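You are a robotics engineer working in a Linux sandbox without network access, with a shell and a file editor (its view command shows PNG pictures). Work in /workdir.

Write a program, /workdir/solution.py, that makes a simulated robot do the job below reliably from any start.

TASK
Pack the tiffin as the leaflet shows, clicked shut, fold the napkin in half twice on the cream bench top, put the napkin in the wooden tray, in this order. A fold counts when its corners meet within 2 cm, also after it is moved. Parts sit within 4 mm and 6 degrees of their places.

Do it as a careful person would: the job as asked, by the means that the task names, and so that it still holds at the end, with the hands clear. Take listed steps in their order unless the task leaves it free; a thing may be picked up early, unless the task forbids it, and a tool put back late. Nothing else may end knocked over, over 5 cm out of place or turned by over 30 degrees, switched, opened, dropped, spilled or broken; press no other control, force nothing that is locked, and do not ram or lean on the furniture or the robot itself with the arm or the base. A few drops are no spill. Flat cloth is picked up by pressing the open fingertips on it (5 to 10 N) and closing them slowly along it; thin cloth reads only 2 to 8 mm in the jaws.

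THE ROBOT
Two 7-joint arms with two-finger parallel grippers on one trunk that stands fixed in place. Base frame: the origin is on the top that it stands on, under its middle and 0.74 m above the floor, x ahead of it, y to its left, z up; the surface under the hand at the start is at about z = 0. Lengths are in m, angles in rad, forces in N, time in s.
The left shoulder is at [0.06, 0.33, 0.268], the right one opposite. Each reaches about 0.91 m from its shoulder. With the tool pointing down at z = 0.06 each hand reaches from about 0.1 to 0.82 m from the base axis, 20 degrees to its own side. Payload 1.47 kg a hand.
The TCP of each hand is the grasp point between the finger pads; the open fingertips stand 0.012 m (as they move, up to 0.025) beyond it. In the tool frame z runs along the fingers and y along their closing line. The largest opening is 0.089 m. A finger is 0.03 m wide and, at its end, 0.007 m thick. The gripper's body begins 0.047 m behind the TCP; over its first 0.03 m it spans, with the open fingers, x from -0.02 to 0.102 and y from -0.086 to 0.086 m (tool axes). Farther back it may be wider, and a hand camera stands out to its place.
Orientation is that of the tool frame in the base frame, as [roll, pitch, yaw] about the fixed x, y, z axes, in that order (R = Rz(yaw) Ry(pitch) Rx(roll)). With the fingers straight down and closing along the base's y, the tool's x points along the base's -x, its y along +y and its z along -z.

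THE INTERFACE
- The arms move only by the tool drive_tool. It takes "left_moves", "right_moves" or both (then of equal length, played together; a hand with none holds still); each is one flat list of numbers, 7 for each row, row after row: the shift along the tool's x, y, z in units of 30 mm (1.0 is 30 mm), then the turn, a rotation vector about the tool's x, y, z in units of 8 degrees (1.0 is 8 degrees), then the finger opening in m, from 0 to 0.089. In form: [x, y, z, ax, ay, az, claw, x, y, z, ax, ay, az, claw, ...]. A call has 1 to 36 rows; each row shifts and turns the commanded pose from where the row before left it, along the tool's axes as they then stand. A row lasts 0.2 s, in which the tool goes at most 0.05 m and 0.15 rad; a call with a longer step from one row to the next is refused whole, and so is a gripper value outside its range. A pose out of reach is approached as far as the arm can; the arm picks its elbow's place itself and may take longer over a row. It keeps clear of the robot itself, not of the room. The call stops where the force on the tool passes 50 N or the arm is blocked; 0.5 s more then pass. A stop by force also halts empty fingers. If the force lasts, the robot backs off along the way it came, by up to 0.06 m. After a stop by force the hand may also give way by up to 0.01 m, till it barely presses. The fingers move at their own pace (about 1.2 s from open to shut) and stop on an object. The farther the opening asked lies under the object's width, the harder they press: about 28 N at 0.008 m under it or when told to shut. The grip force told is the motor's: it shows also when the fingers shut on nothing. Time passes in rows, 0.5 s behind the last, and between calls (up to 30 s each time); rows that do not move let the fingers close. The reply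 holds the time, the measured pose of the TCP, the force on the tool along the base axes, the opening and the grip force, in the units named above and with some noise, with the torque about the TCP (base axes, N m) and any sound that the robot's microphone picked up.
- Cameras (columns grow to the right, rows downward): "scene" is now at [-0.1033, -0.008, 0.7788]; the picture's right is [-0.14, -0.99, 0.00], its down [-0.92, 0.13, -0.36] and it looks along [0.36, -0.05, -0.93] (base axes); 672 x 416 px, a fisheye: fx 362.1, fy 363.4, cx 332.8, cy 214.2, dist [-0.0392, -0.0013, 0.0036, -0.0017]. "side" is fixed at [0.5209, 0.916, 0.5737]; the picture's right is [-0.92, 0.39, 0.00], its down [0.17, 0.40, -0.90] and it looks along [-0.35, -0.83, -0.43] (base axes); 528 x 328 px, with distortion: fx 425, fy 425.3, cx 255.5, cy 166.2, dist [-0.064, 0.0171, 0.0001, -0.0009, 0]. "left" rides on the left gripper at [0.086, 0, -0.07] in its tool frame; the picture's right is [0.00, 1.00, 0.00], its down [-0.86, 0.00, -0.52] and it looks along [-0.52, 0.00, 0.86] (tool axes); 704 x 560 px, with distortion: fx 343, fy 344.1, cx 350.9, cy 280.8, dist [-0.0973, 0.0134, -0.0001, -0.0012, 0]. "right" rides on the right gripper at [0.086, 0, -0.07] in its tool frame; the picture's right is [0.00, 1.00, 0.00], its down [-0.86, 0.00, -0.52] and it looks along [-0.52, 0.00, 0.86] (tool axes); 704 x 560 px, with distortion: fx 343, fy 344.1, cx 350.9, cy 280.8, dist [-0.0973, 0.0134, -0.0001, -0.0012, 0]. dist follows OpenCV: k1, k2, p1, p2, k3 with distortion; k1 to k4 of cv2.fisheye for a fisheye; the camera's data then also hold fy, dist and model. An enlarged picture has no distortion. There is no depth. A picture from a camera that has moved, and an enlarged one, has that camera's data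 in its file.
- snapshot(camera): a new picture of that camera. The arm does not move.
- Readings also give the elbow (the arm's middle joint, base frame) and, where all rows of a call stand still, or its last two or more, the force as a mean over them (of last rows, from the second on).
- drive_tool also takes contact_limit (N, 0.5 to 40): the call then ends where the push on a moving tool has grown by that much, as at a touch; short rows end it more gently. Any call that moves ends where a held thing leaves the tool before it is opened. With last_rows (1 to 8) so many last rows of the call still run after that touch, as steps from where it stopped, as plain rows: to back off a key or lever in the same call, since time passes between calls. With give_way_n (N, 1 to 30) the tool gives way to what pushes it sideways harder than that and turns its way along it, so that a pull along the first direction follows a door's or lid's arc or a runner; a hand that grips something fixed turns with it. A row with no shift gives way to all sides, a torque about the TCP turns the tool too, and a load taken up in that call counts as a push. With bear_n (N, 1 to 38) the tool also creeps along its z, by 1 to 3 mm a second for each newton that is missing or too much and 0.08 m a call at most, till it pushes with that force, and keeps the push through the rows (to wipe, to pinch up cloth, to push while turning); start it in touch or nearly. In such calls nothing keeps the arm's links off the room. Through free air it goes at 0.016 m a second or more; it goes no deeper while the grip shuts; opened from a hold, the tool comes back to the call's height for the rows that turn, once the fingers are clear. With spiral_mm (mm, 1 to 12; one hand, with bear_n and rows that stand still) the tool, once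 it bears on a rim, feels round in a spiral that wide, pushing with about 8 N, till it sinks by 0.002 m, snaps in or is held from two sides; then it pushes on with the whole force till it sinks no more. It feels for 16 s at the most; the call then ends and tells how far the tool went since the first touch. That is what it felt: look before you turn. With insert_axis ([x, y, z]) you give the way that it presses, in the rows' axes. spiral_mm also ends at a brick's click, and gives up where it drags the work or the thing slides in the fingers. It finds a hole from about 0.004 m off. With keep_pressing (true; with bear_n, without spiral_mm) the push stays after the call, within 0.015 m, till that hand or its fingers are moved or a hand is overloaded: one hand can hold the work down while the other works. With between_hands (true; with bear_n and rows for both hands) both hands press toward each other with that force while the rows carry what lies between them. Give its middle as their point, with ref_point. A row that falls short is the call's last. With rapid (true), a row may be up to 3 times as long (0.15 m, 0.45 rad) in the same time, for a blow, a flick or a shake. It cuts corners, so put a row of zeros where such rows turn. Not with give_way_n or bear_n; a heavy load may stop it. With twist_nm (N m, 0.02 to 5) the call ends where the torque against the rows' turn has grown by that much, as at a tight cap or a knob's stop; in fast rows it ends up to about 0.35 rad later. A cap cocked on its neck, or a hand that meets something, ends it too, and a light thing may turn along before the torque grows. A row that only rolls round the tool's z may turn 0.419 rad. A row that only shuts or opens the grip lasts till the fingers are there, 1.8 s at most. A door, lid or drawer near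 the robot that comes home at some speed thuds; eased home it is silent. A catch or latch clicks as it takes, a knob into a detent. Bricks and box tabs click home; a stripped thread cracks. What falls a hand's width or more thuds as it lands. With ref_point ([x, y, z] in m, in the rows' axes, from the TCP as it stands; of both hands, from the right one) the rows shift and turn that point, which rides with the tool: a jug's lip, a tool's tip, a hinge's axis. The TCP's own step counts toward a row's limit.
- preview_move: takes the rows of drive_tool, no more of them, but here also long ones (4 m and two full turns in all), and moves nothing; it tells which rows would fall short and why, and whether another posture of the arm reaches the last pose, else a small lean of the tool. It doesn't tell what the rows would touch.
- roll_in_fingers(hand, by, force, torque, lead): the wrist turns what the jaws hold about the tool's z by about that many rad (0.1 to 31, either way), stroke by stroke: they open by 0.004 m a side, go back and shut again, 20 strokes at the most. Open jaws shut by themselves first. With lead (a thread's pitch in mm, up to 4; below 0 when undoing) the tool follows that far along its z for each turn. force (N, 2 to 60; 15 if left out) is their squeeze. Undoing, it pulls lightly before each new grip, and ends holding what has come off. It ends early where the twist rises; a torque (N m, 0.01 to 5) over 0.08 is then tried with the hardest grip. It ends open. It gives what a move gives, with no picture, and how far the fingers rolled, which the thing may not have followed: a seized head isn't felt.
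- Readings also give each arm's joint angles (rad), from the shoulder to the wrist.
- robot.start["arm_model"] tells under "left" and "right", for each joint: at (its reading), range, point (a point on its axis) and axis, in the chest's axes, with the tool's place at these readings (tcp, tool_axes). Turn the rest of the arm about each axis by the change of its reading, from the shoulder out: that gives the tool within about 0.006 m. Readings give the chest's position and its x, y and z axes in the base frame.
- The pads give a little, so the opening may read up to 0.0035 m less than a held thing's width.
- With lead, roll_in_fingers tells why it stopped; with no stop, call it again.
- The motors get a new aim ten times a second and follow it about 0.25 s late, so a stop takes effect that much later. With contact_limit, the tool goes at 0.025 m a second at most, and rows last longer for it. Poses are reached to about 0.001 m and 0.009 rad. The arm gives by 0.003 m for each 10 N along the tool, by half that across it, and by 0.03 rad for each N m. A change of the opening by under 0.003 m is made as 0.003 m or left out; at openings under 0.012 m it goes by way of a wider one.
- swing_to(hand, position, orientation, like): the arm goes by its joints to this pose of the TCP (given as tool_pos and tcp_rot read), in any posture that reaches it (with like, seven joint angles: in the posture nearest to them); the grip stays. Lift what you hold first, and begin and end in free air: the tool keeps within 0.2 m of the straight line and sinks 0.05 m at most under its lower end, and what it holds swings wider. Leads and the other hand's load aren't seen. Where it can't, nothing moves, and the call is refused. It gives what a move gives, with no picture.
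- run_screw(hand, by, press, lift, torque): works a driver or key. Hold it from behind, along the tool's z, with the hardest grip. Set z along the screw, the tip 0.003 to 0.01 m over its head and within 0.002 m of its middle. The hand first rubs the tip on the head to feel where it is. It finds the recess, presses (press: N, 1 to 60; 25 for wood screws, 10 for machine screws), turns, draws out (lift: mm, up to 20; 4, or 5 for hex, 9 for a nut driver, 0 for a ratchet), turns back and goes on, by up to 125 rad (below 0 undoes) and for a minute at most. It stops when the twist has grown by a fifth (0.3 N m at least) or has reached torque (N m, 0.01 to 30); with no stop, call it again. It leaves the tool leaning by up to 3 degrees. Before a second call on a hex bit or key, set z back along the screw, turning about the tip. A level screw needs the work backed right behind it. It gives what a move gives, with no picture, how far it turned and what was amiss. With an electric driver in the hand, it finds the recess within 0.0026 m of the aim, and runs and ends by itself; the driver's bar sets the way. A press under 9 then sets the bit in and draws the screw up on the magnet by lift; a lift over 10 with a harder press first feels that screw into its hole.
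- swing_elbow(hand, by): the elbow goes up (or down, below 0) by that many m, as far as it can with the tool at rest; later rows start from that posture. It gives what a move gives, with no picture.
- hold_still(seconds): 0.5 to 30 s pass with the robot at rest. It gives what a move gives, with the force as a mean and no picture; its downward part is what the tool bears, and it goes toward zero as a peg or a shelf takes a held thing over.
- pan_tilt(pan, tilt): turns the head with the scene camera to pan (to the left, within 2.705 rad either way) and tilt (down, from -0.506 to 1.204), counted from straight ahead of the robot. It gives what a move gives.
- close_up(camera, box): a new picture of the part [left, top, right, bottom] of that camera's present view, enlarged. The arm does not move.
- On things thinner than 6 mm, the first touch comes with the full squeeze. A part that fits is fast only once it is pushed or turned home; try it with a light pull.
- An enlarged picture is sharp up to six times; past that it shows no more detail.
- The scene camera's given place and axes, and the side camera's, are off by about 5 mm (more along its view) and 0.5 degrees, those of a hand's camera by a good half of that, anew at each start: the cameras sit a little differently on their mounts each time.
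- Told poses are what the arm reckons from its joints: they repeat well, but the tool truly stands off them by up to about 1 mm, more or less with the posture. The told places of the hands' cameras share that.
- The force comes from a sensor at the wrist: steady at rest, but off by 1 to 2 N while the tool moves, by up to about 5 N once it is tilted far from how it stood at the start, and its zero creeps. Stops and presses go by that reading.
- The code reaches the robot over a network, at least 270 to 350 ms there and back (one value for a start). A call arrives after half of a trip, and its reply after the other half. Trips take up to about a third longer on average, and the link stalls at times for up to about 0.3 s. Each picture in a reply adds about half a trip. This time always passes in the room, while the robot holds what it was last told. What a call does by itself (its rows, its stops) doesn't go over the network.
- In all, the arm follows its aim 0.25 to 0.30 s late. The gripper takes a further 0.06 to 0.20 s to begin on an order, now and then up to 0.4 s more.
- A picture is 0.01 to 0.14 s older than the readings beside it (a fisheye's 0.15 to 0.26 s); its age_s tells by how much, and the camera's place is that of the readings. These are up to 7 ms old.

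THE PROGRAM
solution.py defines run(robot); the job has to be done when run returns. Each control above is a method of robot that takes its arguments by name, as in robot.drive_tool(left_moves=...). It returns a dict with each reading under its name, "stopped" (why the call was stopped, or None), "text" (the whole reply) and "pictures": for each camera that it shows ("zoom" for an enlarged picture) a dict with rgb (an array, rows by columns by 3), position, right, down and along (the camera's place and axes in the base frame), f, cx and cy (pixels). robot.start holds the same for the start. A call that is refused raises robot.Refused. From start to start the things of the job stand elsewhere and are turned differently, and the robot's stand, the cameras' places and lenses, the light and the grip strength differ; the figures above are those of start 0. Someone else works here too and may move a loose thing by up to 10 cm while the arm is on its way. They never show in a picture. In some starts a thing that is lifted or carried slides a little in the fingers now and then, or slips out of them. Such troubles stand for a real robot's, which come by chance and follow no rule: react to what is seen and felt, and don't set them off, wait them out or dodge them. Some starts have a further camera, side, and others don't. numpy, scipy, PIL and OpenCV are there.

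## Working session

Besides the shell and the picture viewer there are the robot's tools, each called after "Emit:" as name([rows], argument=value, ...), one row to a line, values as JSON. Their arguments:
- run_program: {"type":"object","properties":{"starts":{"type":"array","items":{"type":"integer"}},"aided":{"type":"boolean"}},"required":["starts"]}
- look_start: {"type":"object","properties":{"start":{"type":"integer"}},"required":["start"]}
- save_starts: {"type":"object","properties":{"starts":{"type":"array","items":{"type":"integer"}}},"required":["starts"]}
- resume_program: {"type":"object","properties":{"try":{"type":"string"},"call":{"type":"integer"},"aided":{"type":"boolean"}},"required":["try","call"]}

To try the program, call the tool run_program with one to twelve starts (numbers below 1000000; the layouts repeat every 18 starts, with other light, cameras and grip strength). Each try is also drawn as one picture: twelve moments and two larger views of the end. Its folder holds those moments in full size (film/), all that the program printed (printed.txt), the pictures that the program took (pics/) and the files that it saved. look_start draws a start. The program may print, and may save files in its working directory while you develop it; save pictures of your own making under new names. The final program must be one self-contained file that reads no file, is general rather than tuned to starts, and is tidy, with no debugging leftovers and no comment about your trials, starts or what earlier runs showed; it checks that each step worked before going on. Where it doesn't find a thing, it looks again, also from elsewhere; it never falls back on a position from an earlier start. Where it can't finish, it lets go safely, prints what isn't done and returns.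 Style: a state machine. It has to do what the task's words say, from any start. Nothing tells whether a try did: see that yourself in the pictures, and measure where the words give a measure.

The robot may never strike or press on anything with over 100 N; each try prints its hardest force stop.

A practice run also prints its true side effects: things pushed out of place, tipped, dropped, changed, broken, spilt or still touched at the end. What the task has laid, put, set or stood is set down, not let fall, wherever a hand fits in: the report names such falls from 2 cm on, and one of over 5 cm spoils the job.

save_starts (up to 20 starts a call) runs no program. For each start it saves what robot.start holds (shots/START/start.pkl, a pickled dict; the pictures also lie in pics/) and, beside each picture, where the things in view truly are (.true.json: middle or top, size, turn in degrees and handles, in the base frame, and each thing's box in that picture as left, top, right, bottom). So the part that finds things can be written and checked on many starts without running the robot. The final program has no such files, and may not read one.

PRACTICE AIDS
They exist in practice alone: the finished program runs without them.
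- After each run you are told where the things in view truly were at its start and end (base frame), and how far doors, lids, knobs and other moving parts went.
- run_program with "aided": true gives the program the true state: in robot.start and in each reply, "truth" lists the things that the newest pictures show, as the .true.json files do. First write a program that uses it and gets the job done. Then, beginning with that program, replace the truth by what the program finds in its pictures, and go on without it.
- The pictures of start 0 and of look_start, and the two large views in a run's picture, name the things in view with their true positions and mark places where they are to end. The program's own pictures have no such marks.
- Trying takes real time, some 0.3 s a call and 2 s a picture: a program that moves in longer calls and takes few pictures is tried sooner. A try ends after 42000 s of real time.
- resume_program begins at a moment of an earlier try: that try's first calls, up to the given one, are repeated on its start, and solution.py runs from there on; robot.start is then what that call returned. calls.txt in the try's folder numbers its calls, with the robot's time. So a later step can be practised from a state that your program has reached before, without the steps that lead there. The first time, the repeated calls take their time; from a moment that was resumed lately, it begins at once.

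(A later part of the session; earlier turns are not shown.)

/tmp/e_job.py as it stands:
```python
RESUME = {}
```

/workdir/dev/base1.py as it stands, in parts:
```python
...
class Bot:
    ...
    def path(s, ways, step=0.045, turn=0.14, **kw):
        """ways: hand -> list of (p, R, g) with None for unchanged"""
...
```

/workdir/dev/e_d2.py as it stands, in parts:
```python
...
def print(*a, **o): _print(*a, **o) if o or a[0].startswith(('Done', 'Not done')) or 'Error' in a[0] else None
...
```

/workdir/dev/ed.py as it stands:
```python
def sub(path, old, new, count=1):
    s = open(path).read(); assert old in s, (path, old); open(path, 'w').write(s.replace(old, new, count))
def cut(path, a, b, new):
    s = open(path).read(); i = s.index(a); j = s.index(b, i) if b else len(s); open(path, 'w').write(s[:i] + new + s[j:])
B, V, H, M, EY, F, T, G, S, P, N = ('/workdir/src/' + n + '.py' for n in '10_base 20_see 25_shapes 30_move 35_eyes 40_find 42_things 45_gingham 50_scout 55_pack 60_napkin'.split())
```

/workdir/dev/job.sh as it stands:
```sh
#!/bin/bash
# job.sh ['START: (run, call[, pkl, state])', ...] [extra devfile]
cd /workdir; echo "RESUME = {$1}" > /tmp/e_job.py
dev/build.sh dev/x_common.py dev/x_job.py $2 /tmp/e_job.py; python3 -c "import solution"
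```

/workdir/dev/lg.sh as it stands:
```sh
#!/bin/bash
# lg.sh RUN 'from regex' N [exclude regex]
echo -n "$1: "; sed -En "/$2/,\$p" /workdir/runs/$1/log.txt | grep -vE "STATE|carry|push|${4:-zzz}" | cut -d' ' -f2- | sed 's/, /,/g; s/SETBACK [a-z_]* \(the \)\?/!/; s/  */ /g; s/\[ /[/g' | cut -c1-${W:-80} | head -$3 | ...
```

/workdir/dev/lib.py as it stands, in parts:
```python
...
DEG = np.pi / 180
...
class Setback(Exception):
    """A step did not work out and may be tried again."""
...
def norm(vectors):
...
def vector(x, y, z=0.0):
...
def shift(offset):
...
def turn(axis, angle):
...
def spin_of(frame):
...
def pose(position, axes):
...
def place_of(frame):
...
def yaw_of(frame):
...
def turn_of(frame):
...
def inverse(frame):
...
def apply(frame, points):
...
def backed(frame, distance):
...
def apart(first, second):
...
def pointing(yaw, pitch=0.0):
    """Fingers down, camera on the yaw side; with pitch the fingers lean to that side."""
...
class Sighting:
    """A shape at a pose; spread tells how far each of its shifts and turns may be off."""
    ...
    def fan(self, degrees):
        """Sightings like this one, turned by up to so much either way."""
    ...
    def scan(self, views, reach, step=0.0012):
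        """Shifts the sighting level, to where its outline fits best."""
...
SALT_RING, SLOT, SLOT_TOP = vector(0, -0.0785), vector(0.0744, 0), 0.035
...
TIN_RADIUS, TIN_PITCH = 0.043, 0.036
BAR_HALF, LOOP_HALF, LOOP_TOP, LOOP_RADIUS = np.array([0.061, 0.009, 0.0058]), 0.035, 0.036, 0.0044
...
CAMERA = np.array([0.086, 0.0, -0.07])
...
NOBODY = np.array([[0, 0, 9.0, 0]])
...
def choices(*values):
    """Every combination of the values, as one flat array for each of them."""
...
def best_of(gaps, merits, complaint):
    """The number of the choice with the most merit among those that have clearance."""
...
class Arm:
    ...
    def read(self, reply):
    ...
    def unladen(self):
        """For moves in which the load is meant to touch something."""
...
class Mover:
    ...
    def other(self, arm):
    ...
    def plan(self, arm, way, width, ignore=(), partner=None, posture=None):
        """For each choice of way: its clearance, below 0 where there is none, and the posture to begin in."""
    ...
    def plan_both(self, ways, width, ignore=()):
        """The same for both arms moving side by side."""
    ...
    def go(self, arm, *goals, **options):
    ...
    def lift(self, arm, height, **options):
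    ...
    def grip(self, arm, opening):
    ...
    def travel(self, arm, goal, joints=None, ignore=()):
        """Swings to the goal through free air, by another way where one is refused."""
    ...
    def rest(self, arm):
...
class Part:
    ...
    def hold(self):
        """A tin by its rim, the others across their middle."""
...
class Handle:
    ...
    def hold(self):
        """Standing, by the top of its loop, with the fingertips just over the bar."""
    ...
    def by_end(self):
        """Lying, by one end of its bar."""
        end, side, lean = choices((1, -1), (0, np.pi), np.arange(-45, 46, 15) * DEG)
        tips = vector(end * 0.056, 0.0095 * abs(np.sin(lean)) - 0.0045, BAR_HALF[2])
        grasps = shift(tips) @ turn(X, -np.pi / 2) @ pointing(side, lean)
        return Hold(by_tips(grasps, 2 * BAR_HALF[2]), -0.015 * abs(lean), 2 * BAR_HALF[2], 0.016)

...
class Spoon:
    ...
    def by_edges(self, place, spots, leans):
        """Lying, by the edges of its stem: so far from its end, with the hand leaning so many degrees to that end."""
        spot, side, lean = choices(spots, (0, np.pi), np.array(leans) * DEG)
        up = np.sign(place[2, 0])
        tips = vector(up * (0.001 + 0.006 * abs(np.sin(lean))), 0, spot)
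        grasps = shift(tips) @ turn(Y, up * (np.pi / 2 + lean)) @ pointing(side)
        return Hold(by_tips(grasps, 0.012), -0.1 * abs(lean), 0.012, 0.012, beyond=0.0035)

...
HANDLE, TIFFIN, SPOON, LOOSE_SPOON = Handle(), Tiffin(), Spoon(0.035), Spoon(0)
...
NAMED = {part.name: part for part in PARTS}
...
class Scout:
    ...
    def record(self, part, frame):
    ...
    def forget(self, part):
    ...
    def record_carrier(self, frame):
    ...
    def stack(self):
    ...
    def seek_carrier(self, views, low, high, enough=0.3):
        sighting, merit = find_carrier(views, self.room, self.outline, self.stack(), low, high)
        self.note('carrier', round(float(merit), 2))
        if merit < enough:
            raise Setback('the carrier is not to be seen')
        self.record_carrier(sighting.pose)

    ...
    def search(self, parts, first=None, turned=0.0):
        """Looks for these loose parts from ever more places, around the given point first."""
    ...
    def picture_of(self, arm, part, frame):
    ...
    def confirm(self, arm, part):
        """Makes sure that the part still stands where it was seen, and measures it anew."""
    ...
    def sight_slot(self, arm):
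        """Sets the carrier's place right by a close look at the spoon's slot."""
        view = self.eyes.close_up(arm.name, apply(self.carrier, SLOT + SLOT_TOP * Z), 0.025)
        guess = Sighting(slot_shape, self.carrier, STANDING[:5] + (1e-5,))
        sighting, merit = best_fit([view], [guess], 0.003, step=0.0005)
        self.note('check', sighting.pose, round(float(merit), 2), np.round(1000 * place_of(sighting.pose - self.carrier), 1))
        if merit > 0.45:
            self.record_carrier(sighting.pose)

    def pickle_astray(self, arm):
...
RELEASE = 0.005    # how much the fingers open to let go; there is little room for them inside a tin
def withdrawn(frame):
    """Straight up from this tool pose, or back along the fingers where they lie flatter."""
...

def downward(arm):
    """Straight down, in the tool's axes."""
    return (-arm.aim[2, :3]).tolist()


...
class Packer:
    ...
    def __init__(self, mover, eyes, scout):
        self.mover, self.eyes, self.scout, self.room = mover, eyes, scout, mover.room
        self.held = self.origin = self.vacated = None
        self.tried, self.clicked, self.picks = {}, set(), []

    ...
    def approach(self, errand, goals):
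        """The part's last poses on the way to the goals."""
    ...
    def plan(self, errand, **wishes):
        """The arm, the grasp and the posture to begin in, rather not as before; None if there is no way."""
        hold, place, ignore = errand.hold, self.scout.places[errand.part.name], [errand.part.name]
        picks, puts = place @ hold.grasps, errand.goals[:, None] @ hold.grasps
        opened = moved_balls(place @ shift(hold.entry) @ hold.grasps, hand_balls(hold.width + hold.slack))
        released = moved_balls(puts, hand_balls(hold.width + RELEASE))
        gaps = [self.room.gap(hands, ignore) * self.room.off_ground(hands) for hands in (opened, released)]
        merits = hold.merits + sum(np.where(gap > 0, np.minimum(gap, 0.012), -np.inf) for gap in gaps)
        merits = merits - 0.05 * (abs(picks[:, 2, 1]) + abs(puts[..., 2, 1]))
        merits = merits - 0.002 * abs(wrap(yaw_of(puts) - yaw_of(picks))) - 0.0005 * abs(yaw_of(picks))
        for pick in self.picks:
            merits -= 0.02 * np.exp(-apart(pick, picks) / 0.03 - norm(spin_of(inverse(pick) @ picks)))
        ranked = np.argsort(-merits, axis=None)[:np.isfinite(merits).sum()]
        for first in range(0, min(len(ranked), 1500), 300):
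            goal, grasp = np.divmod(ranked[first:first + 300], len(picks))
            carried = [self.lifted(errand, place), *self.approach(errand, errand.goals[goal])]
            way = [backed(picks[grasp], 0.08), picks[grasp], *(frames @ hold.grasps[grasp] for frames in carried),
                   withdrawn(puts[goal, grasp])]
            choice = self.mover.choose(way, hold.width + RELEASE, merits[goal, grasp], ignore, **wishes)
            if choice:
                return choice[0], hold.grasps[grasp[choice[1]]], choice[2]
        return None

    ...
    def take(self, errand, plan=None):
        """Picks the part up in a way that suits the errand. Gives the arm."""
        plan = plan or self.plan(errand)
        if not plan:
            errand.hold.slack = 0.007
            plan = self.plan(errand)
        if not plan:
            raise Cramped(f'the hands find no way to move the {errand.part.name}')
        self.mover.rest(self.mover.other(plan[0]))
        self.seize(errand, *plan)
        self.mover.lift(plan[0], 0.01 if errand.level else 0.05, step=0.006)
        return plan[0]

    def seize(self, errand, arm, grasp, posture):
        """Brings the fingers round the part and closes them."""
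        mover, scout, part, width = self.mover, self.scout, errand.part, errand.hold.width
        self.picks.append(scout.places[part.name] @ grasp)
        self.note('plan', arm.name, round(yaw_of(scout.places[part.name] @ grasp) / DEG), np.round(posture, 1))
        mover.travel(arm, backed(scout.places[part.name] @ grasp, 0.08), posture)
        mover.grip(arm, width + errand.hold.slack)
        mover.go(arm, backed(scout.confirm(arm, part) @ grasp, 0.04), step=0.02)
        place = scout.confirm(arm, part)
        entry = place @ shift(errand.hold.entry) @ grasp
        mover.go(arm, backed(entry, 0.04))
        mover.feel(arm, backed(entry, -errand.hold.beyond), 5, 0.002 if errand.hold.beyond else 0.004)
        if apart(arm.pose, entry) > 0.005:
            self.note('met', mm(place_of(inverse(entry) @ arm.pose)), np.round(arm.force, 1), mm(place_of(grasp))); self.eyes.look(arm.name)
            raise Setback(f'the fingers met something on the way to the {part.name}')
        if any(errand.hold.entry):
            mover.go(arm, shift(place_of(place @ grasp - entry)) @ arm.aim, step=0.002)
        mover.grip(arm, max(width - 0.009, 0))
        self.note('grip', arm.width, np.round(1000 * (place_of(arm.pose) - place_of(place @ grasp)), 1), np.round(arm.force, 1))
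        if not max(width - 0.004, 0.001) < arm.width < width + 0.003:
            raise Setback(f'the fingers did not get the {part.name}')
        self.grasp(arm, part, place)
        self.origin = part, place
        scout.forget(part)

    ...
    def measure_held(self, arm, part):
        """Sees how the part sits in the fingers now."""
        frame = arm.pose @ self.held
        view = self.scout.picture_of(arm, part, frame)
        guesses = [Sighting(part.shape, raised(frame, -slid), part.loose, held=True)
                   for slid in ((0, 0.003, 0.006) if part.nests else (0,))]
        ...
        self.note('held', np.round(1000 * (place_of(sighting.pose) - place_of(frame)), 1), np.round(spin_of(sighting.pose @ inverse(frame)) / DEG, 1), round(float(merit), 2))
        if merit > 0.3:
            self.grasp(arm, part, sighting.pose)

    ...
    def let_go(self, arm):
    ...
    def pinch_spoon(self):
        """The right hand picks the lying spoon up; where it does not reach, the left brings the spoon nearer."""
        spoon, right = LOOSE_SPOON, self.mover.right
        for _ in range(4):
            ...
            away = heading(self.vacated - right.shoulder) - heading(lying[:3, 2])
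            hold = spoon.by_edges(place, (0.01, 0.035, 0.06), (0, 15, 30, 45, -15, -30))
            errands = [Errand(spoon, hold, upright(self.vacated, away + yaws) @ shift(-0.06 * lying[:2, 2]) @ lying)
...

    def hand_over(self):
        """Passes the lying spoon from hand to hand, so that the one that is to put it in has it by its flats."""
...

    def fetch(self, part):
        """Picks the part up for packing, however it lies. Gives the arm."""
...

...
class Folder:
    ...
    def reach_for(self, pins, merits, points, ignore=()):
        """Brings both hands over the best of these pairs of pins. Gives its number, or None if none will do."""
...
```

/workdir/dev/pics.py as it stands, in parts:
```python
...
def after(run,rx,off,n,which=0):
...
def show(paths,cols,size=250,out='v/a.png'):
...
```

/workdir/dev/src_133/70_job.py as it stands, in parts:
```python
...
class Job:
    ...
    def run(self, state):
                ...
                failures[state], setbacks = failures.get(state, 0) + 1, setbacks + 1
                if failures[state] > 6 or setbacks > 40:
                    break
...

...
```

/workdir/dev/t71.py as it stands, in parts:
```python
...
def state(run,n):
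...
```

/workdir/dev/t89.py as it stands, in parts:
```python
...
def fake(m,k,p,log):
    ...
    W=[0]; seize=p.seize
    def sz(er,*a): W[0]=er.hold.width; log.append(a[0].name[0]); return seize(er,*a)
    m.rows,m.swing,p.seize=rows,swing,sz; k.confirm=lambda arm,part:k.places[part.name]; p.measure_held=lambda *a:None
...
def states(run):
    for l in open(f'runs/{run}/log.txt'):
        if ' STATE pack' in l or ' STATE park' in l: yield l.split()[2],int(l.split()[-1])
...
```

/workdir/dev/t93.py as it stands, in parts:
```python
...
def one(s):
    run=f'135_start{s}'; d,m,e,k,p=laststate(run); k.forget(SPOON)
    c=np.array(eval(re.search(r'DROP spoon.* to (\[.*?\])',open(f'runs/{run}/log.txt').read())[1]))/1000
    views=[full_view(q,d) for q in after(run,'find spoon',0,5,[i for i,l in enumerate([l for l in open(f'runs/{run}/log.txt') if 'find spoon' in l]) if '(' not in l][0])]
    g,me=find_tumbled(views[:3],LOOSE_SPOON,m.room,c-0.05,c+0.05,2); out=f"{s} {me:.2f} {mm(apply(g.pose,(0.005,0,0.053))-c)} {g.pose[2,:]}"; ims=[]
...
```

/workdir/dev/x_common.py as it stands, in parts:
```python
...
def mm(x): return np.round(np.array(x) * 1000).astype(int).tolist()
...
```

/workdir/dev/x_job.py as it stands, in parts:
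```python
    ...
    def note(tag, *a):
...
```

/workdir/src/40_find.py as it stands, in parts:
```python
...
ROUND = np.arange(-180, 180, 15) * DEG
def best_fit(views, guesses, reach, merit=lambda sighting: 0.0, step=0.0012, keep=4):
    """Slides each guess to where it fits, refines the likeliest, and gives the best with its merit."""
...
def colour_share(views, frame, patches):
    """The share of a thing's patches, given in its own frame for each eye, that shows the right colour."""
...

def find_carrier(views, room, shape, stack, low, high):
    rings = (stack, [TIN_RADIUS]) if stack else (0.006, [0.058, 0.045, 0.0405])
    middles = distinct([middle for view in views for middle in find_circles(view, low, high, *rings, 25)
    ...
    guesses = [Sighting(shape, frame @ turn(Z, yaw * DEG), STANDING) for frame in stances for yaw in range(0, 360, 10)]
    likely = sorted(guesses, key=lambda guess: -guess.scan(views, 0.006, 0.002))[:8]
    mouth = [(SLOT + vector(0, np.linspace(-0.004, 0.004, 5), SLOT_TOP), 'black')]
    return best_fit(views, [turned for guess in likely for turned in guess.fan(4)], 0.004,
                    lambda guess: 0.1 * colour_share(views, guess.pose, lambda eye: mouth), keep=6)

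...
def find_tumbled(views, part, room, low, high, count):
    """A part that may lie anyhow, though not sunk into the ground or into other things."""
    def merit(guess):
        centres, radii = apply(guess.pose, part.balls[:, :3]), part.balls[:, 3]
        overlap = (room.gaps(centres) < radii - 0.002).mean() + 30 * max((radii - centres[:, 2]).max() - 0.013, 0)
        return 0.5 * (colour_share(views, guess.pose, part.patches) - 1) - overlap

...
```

```bash
cd /workdir; python3 dev/pics.py 5 230 137_start183 'confirm salt pot None' -4 4 137_start189 'grip 0.0024' -2 4 137_start180 'pass 21' -1 2; cat runs/1[23]*/log.txt | grep -E "check .*\]$" | awk '{print $5}' | sort -n | head -12 | tr '\n' ' '; echo; cat runs/1[23]*/log.txt | grep " held" | sed 's/[][]/ /g' | awk '{d=sqrt($3*$3+$4*$4); if (d>2.5 && $9>0.3) printf "%.1f/%s/%s ", d,$5,$9}'
```

```text
-1.7) -1.6) -1.3) -1.2) -1.0) -1.0) -1.0) -0.9) -0.8) -0.7) -0.6) -0.6) 
5.1/3.2/0.4 2.5/-0.9/0.5 2.6/-0.3/0.74 3.6/-2.2/0.63 4.8/-0.6/0.72 2.6/0./0.88 4.0/0.1/0.87 2.5/-0.6/0.81 2.7/-1.7/0.78 3.0/-1.3/0.85 2.5/-0.4/0.83 4.1/-0.7/0.83 2.9/0.6/0.91 3.4/0./0.4 4.0/-0.3/0.87 4.4/0.5/0.84 2.6/-1.8/0.86 2.7/-0.4/0.84 2.6/-0.5/0.77 2.5/-2./0.85 2.8/-2.2/0.75 2.8/1./0.63 2.7/0.2/0.8 2.7/0.2/0.91 3.7/0./0.48 3.7/0./0.55 3.1/-2./0.77 2.9/-2./0.75 3.3/-0.4/0.8 4.5/0.7/0.4 3.4/0.1/0.44 3.5/0./0.53 2.5/-1.9/0.86 2.8/-1.7/0.87 2.8/-2./0.85 2.6/0.2/0.34 3.0/0.1/0.4 2.8/-0.1/0.77 2.6/-1.8/0.83 
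```

View /workdir/v/a.png

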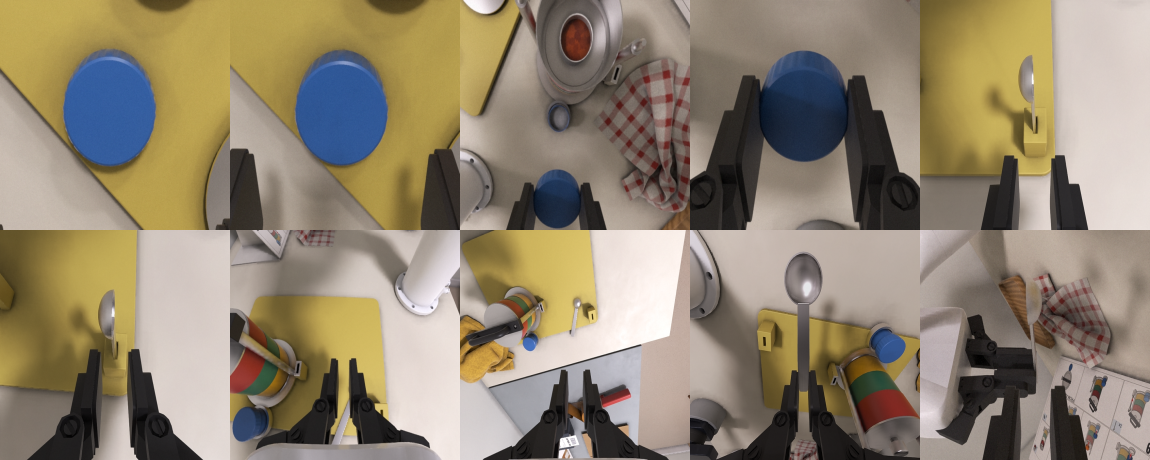

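```bash
cd /workdir; PYTHONPATH=dev python3 -c "
from pics import *
show(after('137_start183','confirm salt pot None',0,3)+after('137_start189','grip 0.0024',-3,5,1),4,240)"; cat runs/1[23]*/log.txt | grep -E "check .*\]$" | awk '{print $6}' | sort -n | head -12 | tr '\n' ' '
```

```text
0.12 0.54 0.57 0.57 0.58 0.59 0.59 0.64 0.65 0.65 0.65 0.65 Traceback (most recent call last):
  File "<string>", line 2, in <module>
    from pics import *
  File "/workdir/dev/pics.py", line 2, in <module>
    import sys,re,glob,cv2,numpy as np
ModuleNotFoundError: No module named 'cv2'
```

View /workdir/v/a.png

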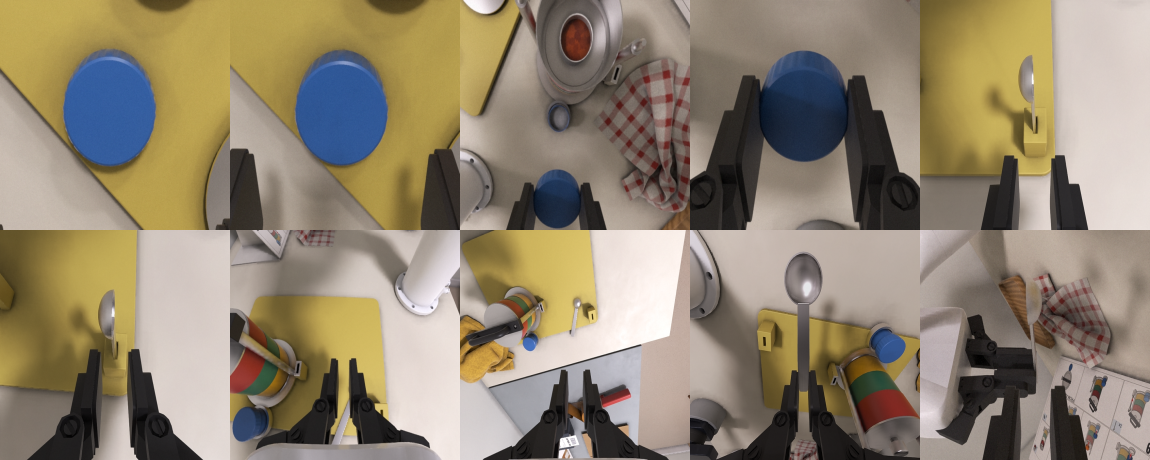

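```bash
cd /workdir; python3 -c "
import sys; sys.path.insert(0,'dev')
from pics import *
show(after('137_start183','confirm salt pot None',0,3)+after('137_start189','grip 0.0024',-3,5,1),4,240)"
```

```text
(no output)
```

View /workdir/v/a.png

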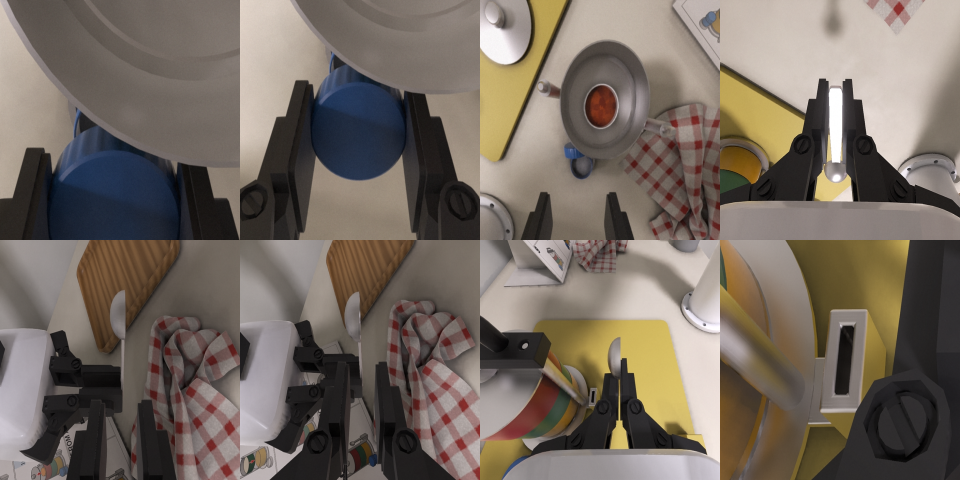

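```bash
cd /workdir; for s in 189 181 182 185 187 190 194; do echo -n "$s "; tac runs/137_start$s/log.txt | sed '/grip 0.002[0-9]/q' | tac | grep -E " (touch|swept|in) " | sed -E 's/^[0-9]+ //; s/\] .*//; s/ +/ /g; s/\[ ?//' | tr '\n' '|'; echo; done; grep -n "SLOT\|def slot_shape" -A0 src/25_shapes.py; sed -n '/def slot_shape/,/^$/p' src/25_shapes.py; grep -n BAR_HALF src/25_shapes.py; grep -n "def by_tips" -B6 -A5 src/10_base.py
```

```text
189 touch -1.9 -2.9 34.1|swept 1.6 0.6 32.6|in 1.6 0.6 32.9|touch -2.4 -2.3 34.1|swept 2.8 -0.2 33.6|in 2.8 0.1 33.7|touch -0.4 -5.5 33.2|swept 2.6 5.1 33.7|in 2.4 0.2 33.2|touch -5.3 -3.9 34. |swept 5.9 2.6 33.8|in 4.6 2. 34. |
181 touch -1.5 2.1 33.3|swept 1.3 -1. 26.7|in 0.7 -0.9 1.6|
182 touch -1. 2.6 26.6|swept -0.3 2.3 14.3|in -0.6 -0.8 4.1|
185 touch -2.4 -2.8 33. |swept 0.6 -2.2 24.9|in 0.5 -0.6 9.4|in 0.8 -1. 0.7|
187 touch -1.4 -2.1 27.5|swept 0.8 1. 27.4|in 0.5 3.2 -2.4|
190 touch -1.3 -2.3 31.8|swept -0.1 -1.3 24.5|in -0.1 0.1 3.9|
194 touch -2.4 2.2 31.8|swept 1.2 2.8 24.5|in 1.6 -0.3 -1. |
9:SALT_RING, SLOT, SLOT_TOP = vector(0, -0.0785), vector(0.0744, 0), 0.035
10:FOOTPRINT = np.vstack([circle(0.058, 0 * Z), circle(0.023, SALT_RING), circle(0.012, SLOT)])[:, :3]
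--
54:def slot_shape(eye):
55:    return np.vstack([rectangle(SLOT + SLOT_TOP * Z, *size) for size in ((0.0055, 0.011, 5), (0.0017, 0.007, 4))])
def slot_shape(eye):
    return np.vstack([rectangle(SLOT + SLOT_TOP * Z, *size) for size in ((0.0055, 0.011, 5), (0.0017, 0.007, 4))])

12:BAR_HALF, LOOP_HALF, LOOP_TOP, LOOP_RADIUS = np.array([0.061, 0.009, 0.0058]), 0.035, 0.036, 0.0044
139-
140-def finger_length(width):
141-    """How far the fingertips stand beyond the TCP at this opening."""
142-    return 0.0255 - 2.6 * (width - 0.018) ** 2
143-
144-
145:def by_tips(frame, width):
146-    """The tool pose that has the middle of its fingertips in this frame."""
147-    return frame @ shift(vector(0, 0, -finger_length(width)))
```

```bash
cd /workdir; cat > dev/t97.py <<'E'
from t89 import *
for run,N in (('137_start187',5),('137_start181',3),('137_start182',2),('137_start192',2)):
    L=open(f'runs/{run}/log.txt').read(); L=L[L.index('DROP spoon'):]
    n=int(re.search(r'did not get the spoon\n\d+ STATE pack call (\d+)',L)[1]) if (re:=__import__('re')) else 0
    d,m,e,k,p=state(run,n); log=[]; fake(m,k,p,log); p.vacated=d['vacated']; pl=k.places['spoon']; out=[]
    def sz(er,arm,g,post):
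        p.picks.append(pl@g); f=pl@g; out.append((arm.name[0],round(yaw_of(f)/DEG),round(np.arcsin(g[2,2])/DEG),mm(apply(g,0.0254*Z)[2]))); raise Setback()
    p.seize=sz
    for i in range(N):
        with suppress(Setback): p.pinch_spoon()
    print(run,round(pl[2,0]),out,re.findall(r'plan (\w+ -?\d+)',L)[:N],re.findall(r'grip (\S+)',L)[:N])
E
dev/job.sh; python3 dev/t97.py;  python3 dev/pics.py 4 240 137_start187 'grip 0.0 ' -1 1 137_start181 'grip 0.0 ' -1 1 137_start182 'grip 0.0 ' -1 1 137_start192 'grip 0.0 ' -1 1
```

```text
137_start187 1 [('l', -79, 0, 60), ('l', 101, 0, 60), ('l', -79, 0, 60), ('l', 101, 0, 60), ('l', -79, 0, 35)] ['left -79', 'left 101', 'left -79', 'left 101', 'left -79'] ['0.0', '0.0', '0.0', '0.0', '0.012']
137_start181 1 [('l', -80, 0, 60), ('l', 100, 0, 60), ('l', -81, -15, 60)] ['left -80', 'left 100', 'left -80'] ['0.0', '0.0', '0.0097']
137_start182 -1 [('l', 84, 0, 35), ('l', -96, 0, 60)] ['left -96', 'left 84'] ['0.0', '0.0115']
137_start192 -1 [('l', 60, 0, 60), ('l', -120, 0, 60)] ['left 59', 'left -120'] ['0.0', '0.0116']
```

View /workdir/v/a.png

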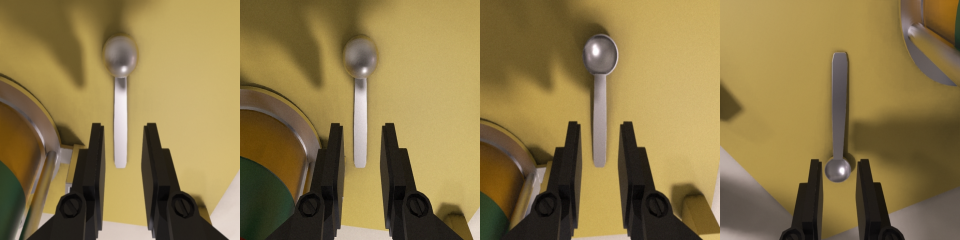

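```bash
cd /workdir; for s in 185 187; do sed -n '/DROP spoon/,$p' runs/137_start$s/log.txt | grep -B3 STOPPED | grep -v '^--\|carry' | sed -E 's/^[0-9]+ //; s/drive_tool stopped in//; s/: the held.*one//; s/, /,/g; s/ +/ /g' | cut -c1-70 | tr '\n' '|'; echo; done; W=70 dev/lg.sh 137_start185 'DROP yellow' 44 'check|seat|plan'
```

```text
grip 0.0121 [-0.6 0.3 -3. ] [0.4 0.2 0.5]|skim 31 [40] [0.1] 7 [0,0,0,0,0,0,0,0,0,0,0,0,0,0,0,0,0,1,1,1,1,1,1,1,|STOPPED 649 row 27 (left hand) [([369,221,65],[0.0,0.0,-0.0]),([421,-3|plan right -45 [1. 0.7 0. 1.3 0.1 1. 1.8]|confirm spoon [-1,1,-2] (0.81,1.0)|confirm spoon [-2,1,-2] (0.8,1.0)|STOPPED 677 row 2 (right hand) [([420,439,559],[-0.0,0.0,0.0]),([359,2|confirm spoon [-8,-4,-1] (0.43,1.0)|confirm spoon None (0.34,1.0)|SETBACK pack the spoon is no longer where it was|STOPPED 700 row 25 (right hand) [([421,440,559],[-0.0,-0.0,-0.0]),([36|
grip 0.012 [ 0.5 0.8 -3.5] [-0.5 0. 2.9]|held [ 0.7 0.6 -0. ] [-0.9 0.6 0.4] 0.91|pass 22 [-90. 60. 90.]|STOPPED 669 swing_to stopped (right hand) [([420,440,560],[0.0,1.0,0.0|
137_start185: DROP yellow tin row 11/30 from 58 to [471,477,44] foot 3 tilt 28 hand |!it slipped out of the fingers|find yellow tin [1,2,-5] 0.88 28|find yellow tin [-2,1,-10] 0.5 22|find yellow tin [3,2,-4] 0.91 29|find yellow tin [-2,1,-8] 0.51 154|find yellow tin [3,6,-7] 0.59 157|find yellow tin [1,2,1] 0.93 151|confirm yellow tin [1,2,1] (0.92,0.9)|confirm yellow tin [1,1,1] (0.9,1.0)|grip 0.006 [0.3 -0.2 0.6] [-1.5 -0.1 1.2]|skim 18 [0] [0.3] 9 [4,4,4,4,4,4,4,4,4,4,4,4,4,4,9,15,15,15,15,15,15,1|held [0.5 -1.8 -7.6] [-1.5 0.4 0. ] 0.68|hover [1.1 0.4 13.2]|touch [0.5 0.9 0.5] [-0.1 0.3 -1.7] |PACKED yellow tin|confirm green tin [0,0,0] (0.84,1.0)|confirm green tin [1,1,0] (0.81,1.0)|grip 0.006 [0.2 0. 1. ] [-1.1 -1.1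 0.4]|skim 18 [0] [0.3] 9 [0,0,0,0,0,3,6,8,11,14,15,15,15,15,15,15,15,15,16,|150 drive_tool stopped in row 10 (left hand): the held thing left the |!it slipped out of the fingers|find green tin [2,1,-3] 0.79 1|find green tin [1,0,-1] 0.86 0|confirm green tin [0,0,0] (0.84,0.9)|confirm green tin [2,0,0] (0.86,0.9)|grip 0.0056 [0.2 0.4 -0.6] [0.5 -0.6 -0.1]|skim 18 [0] [0.1] 16 [4,5,5,6,7,8,8,9,10,15,15,15,15,15,15,15,16,16]|held [1.8 1.5 -2.2] [0.9 -1. 0. ] 0.84|hover [-0. -0.6 14. ]|touch [0.5 -0.7 -0.2] [0.7 0.5 -0.6] |PACKED green tin|confirm red tin [2,0,0] (0.87,0.75)|confirm red tin [1,1,0] (0.92,1.0)|grip 0.006 [0.3 -0.2 0.2] [0.1 -0.2 0. ]|skim 18 [120] [0.3] 9 [0,0,0,0,0,0,0,0,0,0,0,0,0,0,1,2,8,14,15,15,15,1|held [-0.1 -0.8 -1.8] [0.2 0.9 -0. ] 0.82|touch [0.9 -0.5 59.5] [-0.5 0.2 0.5] |!red tin met something on its way down|204 drive_tool stopped in row 24 (left hand): the held thing left the |carrier 0.57|carrier 0.72|find red tin [2,2,0] 0.93 2|find red tin [2,1,-1] 0.95 1|
```

```bash
cd /workdir; tac runs/137_start189/log.txt | sed '/find spoon \[280, 456/q' | tac | grep -vE 'STATE|None' | cut -d' ' -f2- | sed 's/find spoon//; s/, /,/g' | cut -c1-60 | head -30 | tr '\n' '|'; cat > /tmp/e3.py <<'E'
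from ed import *
J='src/70_job.py'
sub(T,"-0.1 * abs(lean), 0.012","-0.03 * abs(lean) - 0.5 * spot, 0.012")
sub(P,"(0.01, 0.035, 0.06), (0, 15, 30, 45, -15, -30)","(0.012, 0.03, 0.055), (0, 15, 30, 45, -15, -30)")
sub(T,"""        tips = vector(end * 0.056, 0.0095 * abs(np.sin(lean)) - 0.0045, BAR_HALF[2])
        grasps = shift(tips) @ turn(X, -np.pi / 2) @ pointing(side, lean)
""","""        turns = turn(X, -np.pi / 2) @ pointing(side, lean)
        along = 0.057 + 0.01 * np.maximum(end * turns[:, 0, 2], 0)
        grasps = shift(vector(end * along, 0.0095 * abs(np.sin(lean)) - 0.0045, BAR_HALF[2])) @ turns
""")
sub(P,"self.tried, self.clicked, self.picks = {}, set(), []","self.tried, self.clicked = {}, set()\n        self.picks, self.blocked = [], []")
sub(P,"""        for pick in self.picks:
            merits -= 0.02 * np.exp(-apart(pick, picks) / 0.03 - norm(spin_of(inverse(pick) @ picks)))
""","""        merits -= 0.02 * likeness(self.picks, picks) + np.where(likeness(self.blocked, picks) > 0.65, np.inf, 0)
        if errand.part.base:
            merits -= 0.03 * (self.room.gaps((apply(puts, CAMERA) + place_of(puts)) / 2) < 0.006)
""")
sub(P,"def downward(arm):",'''def likeness(earlier, frames):
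    """How much each pose is like the earlier ones: 1 for each that is the same."""
    return sum(np.exp(-apart(one, frames) / 0.03 - norm(spin_of(inverse(one) @ frames))) for one in earlier)


def downward(arm):''')
cut(P,"    def seize(self","        entry = place @ shift",'''    def reach_for(self, errand, arm, grasp, posture):
        """Brings the open hand before the part."""
        pick = self.scout.places[errand.part.name] @ grasp
        self.picks.append(pick)
        self.note('plan', arm.name, round(yaw_of(pick) / DEG), np.round(posture, 1))
        self.mover.travel(arm, backed(pick, 0.08), posture)
        self.mover.grip(arm, errand.hold.width + errand.hold.slack)

    def seize(self, errand, arm, grasp, place):
        """Brings the fingers round the part and closes them."""
        mover, part, width = self.mover, errand.part, errand.hold.width
''')
sub(P,"""        self.mover.rest(self.mover.other(plan[0]))
        self.seize(errand, *plan)
        self.mover.lift(plan[0], 0.01 if errand.level else 0.05, step=0.006)
        return plan[0]
""","""        arm, grasp, _ = plan
        self.mover.rest(self.mover.other(arm))
        self.reach_for(errand, *plan)
        self.mover.go(arm, backed(self.scout.confirm(arm, errand.part) @ grasp, 0.04), step=0.02)
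        self.seize(errand, arm, grasp, self.scout.confirm(arm, errand.part))
        self.mover.lift(arm, 0.01 if errand.level else 0.05, step=0.006)
        return arm
""")
sub(P,"""            raise Setback(f'the fingers met something""","""            self.blocked.append(place @ grasp)
            raise Setback(f'the fingers met something""")
sub(P,"""        self.origin = part, place
        scout.forget(part)""","""        self.origin = part, place
        self.scout.forget(part)""")
sub(P,"""        if merit > 0.3:
            self.grasp(arm, part, sighting.pose)""","""        if merit > 0.3 + 60 * norm(place_of(sighting.pose - frame)[:2]):
            self.grasp(arm, part, sighting.pose)""")
cut(P,"    def hand_over(self","    def fetch(self",'''    def sight_spoon(self, holder, turns):
        """Sees with both hands' cameras how the spoon is held. Tells whether its dome faces the way it was thought."""
        frame = holder.pose @ self.held
        views = [self.scout.picture_of(arm, LOOSE_SPOON, frame) for arm in self.mover.arms]
        off, tilt, yaw = choices((-0.003, 0, 0.003), (-0.08, 0, 0.08), turns)
        guesses = [Sighting(LOOSE_SPOON.shape, guess, (0.003,) * 3 + (0.05,) * 3, held=True)
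                   for guess in frame @ shift(vector(off, 0)) @ turn(Y, tilt) @ turn(Z, yaw)]
        sighting, merit = best_fit(views, guesses, 0.008, step=0.0016, keep=8)
        self.note('held', np.round(1000 * place_of(inverse(frame) @ sighting.pose), 1), np.round(spin_of(inverse(frame) @ sighting.pose) / DEG, 1), round(float(merit), 2)); self.note('confirm', SPOON, sighting.pose)
        if merit < 0.35:
            raise Setback('the spoon is not to be seen in the fingers')
        self.grasp(holder, LOOSE_SPOON, sighting.pose)
        return frame[:3, 0] @ sighting.pose[:3, 0] > 0

    def offer_spoon(self, giver, errand, grasp):
        """Holds the spoon out, and brings the left hand before it."""
        yaw, pitch, roll = choices(ROUND[3:10], np.array([30, 45, 60]) * DEG, ROUND)
        takes = shift((0.3, 0.05, 0.18)) @ pointing(yaw, pitch) @ turn(Z, roll)
        gives = takes @ inverse(self.held @ grasp)
        with giver.unladen():
            gaps, both = self.mover.plan_both([[backed(takes, 0.08), takes], [gives, withdrawn(gives)]], 0.02)
        best = best_of(gaps, gaps, 'the hands find no way to pass the spoon')
        self.note('pass', mm(gaps[best]), np.round(np.array([yaw[best], pitch[best], roll[best]]) / DEG))
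        self.scout.forget(SPOON)
        self.mover.rest(self.mover.left)
        self.mover.travel(giver, gives[best], both[best, 1])
        self.scout.record(SPOON, giver.pose @ self.held)
        self.reach_for(errand, self.mover.left, grasp, both[best, 0])

    def hand_over(self):
        """Passes the lying spoon from hand to hand, so that the one that is to put it in has it by its flats."""
        taker, errand = self.mover.left, self.errand(SPOON)
        way = [goal @ errand.hold.grasps for goal in self.approach(errand, errand.goals)]
        gaps, postures = self.mover.plan(taker, way, RELEASE, ['spoon'], NOBODY)
        best = best_of(gaps, gaps + errand.hold.merits, 'the arm cannot bring the spoon there')
        grasp, giver = errand.hold.grasps[best], self.pinch_spoon()
        self.mover.lift(giver, 0.06, step=0.01)
        for turns in (0, np.pi), (0,):
            self.offer_spoon(giver, errand, grasp)
            if self.sight_spoon(giver, turns):
                break
        self.seize(errand, taker, grasp, giver.pose @ self.held)
        self.origin = SPOON, shift(self.vacated) @ turn_of(errand.goals[0])
        self.let_go(giver)
        self.sight_spoon(taker, (0,))
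        self.mover.rest(giver)
        self.mover.travel(taker, way[0][best], postures[best])
        return taker

''')
sub(S,'''        """Sets the carrier's place right by a close look at the spoon's slot."""''','''        """Sets the carrier's place right by a close look at the spoon's slot."""''')
sub(S,"""        if merit > 0.45:
            self.record_carrier(sighting.pose)
""","""        if merit < 0.3:
            raise Setback('the slot is not to be seen')
        if merit > 0.45:
            self.record_carrier(sighting.pose)
""")
sub(F,"def find_carrier(views, room, shape, stack, low, high):","def find_carrier(views, room, shape, patches, stack, low, high):")
sub(F,"""    mouth = [(SLOT + vector(0, np.linspace(-0.004, 0.004, 5), SLOT_TOP), 'black')]
""","")
sub(F,"lambda guess: 0.1 * colour_share(views, guess.pose, lambda eye: mouth), keep=6)","merit, keep=6)")
sub(F,"    rings = (stack, [TIN_RADIUS])","""    def merit(guess):
        return 0.1 * len(patches) ** 2 * colour_share(views, guess.pose, lambda eye: patches)

    rings = (stack, [TIN_RADIUS])""")
sub(F,"key=lambda guess: -guess.scan(views, 0.006, 0.002))[:8]","key=lambda guess: -guess.scan(views, 0.006, 0.002) - merit(guess) * bool(stack))[:8]")
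sub(F,"""    return best_fit(views, [turned for guess in likely for turned in guess.fan(4)], 0.004,
                    merit, keep=6)""","""    return best_fit(views, [turned for guess in likely for turned in guess.fan(4)], 0.004, merit, keep=6)""")
sub(S,"""        sighting, merit = find_carrier(views, self.room, self.outline, self.stack(), low, high)
""","""        across = vector(0, np.linspace(-0.004, 0.004, 5))
        patches = [(SLOT + SLOT_TOP * Z + across, 'black')]
        if 'salt lid' in self.seated:
            patches.append((NAMED['salt lid'].seat + NAMED['salt lid'].height * Z + 3 * across, 'blue'))
        sighting, merit = find_carrier(views, self.room, self.outline, patches, self.stack(), low, high)
""")
sub(J,"failures[state] > 6 or setbacks > 40","failures[state] > 9 or setbacks > 45")
E
PYTHONPATH=dev python3 /tmp/e3.py; dev/job.sh; sed -i 's/W\[0\]=er.hold.width; log.append(a\[0\].name\[0\]); return seize(er,\*a)/&\n    p.sight_spoon=lambda *a:True/' dev/t89.py; python3 dev/t89.py spoon | sed -E 's/ \([^|l]*//g; s/the //g' | cut -c1-150; sed -n '/^def colour_share/,/^$/p' src/40_find.py >/dev/null
```

```text
 [280,456,13] 0.4 91| [34,505,22] 0.14 107| [72,416,147] 0.11 108| [-140,214,4] 0.39 90| [-210,287,21] 0.39 107| [79,853,-5] 0.48 98| [60,884,36] 0.38 83|SETBACK pack the spoon is not to be seen|101: rl ok | l rl ok | l rl ok | l rl ok
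103: l rl ok | l rl ok | l rl ok | l rl ok
90: l rl ok | l rl ok | rl ok | l rl ok
91: l rl ok | l rl ok | l rl ok | l rl ok
92: l rl ok | l rl ok | l rl ok | l rl ok
93: l rl ok | l rl ok | l rl ok | l rl ok
94: rl ok | l rl ok | l !fake set_down/carry/skim[ 1.4 -0.3 -0.8  2.8 -0.4  0.5 -3. ] [283, 328, 10] d138 | l !fake set_down/carry/skim[-0.1 -0.5  0.3
97: l rl ok | l rl ok | l rl ok | l rl ok
99: l rl ok | l rl ok | l rl ok | rl ok
```

```bash
cd /workdir; python3 dev/pics.py 5 200 137_start189 'does not go into' 0 3 137_start189 'did not get the spoon' 0 2; grep -B12 'PACKED handle' runs/137_start189/log.txt | grep -E "push|seat" | tail -3 | cut -c1-100; W=90 dev/lg.sh 137_start189 'DROP carrier' 12
```

```text
983 push 27 [ 0.5 -1.8 18.4] [ 0.  -0.3 -1.6] 
984 push 33 [ 1.5 -2.9 24.6] [-0.3 -0.3 -2.3] heard: snap
992 seat handle [-1, 1, -3] (0.92, 0.6) ([-1, -1, 0], 0) true [0, -1, 22] 0
137_start189: DROP carrier row 4/49 from 159 to [343,262,81] foot -1 tilt 3 hand [364,289,201]|!it slipped out of the fingers|carrier 0.75|carrier 0.76|site [423,516,7] 178|plan left 113 [0.2 -0.6 -0. 2.5 -0. 1.3 2.1]|confirm carrier [0,-2,-4] (0.96,1.0)|confirm carrier [0,-2,-4] (0.92,1.0)|grip 0.0096 [0.3 0.1 0. ] [2.7 1.7 0.2]|skim 159 [0] [0.55] 44 [0,0,0,0,0,0,0,0,0,0,0,0,0,0,0,0,0,0,0,0,0,1,2,2]|held [-1.2 -1.2 -0.2] [-0.9 0.1 0.2] 0.76|down [0,0,3]|
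```

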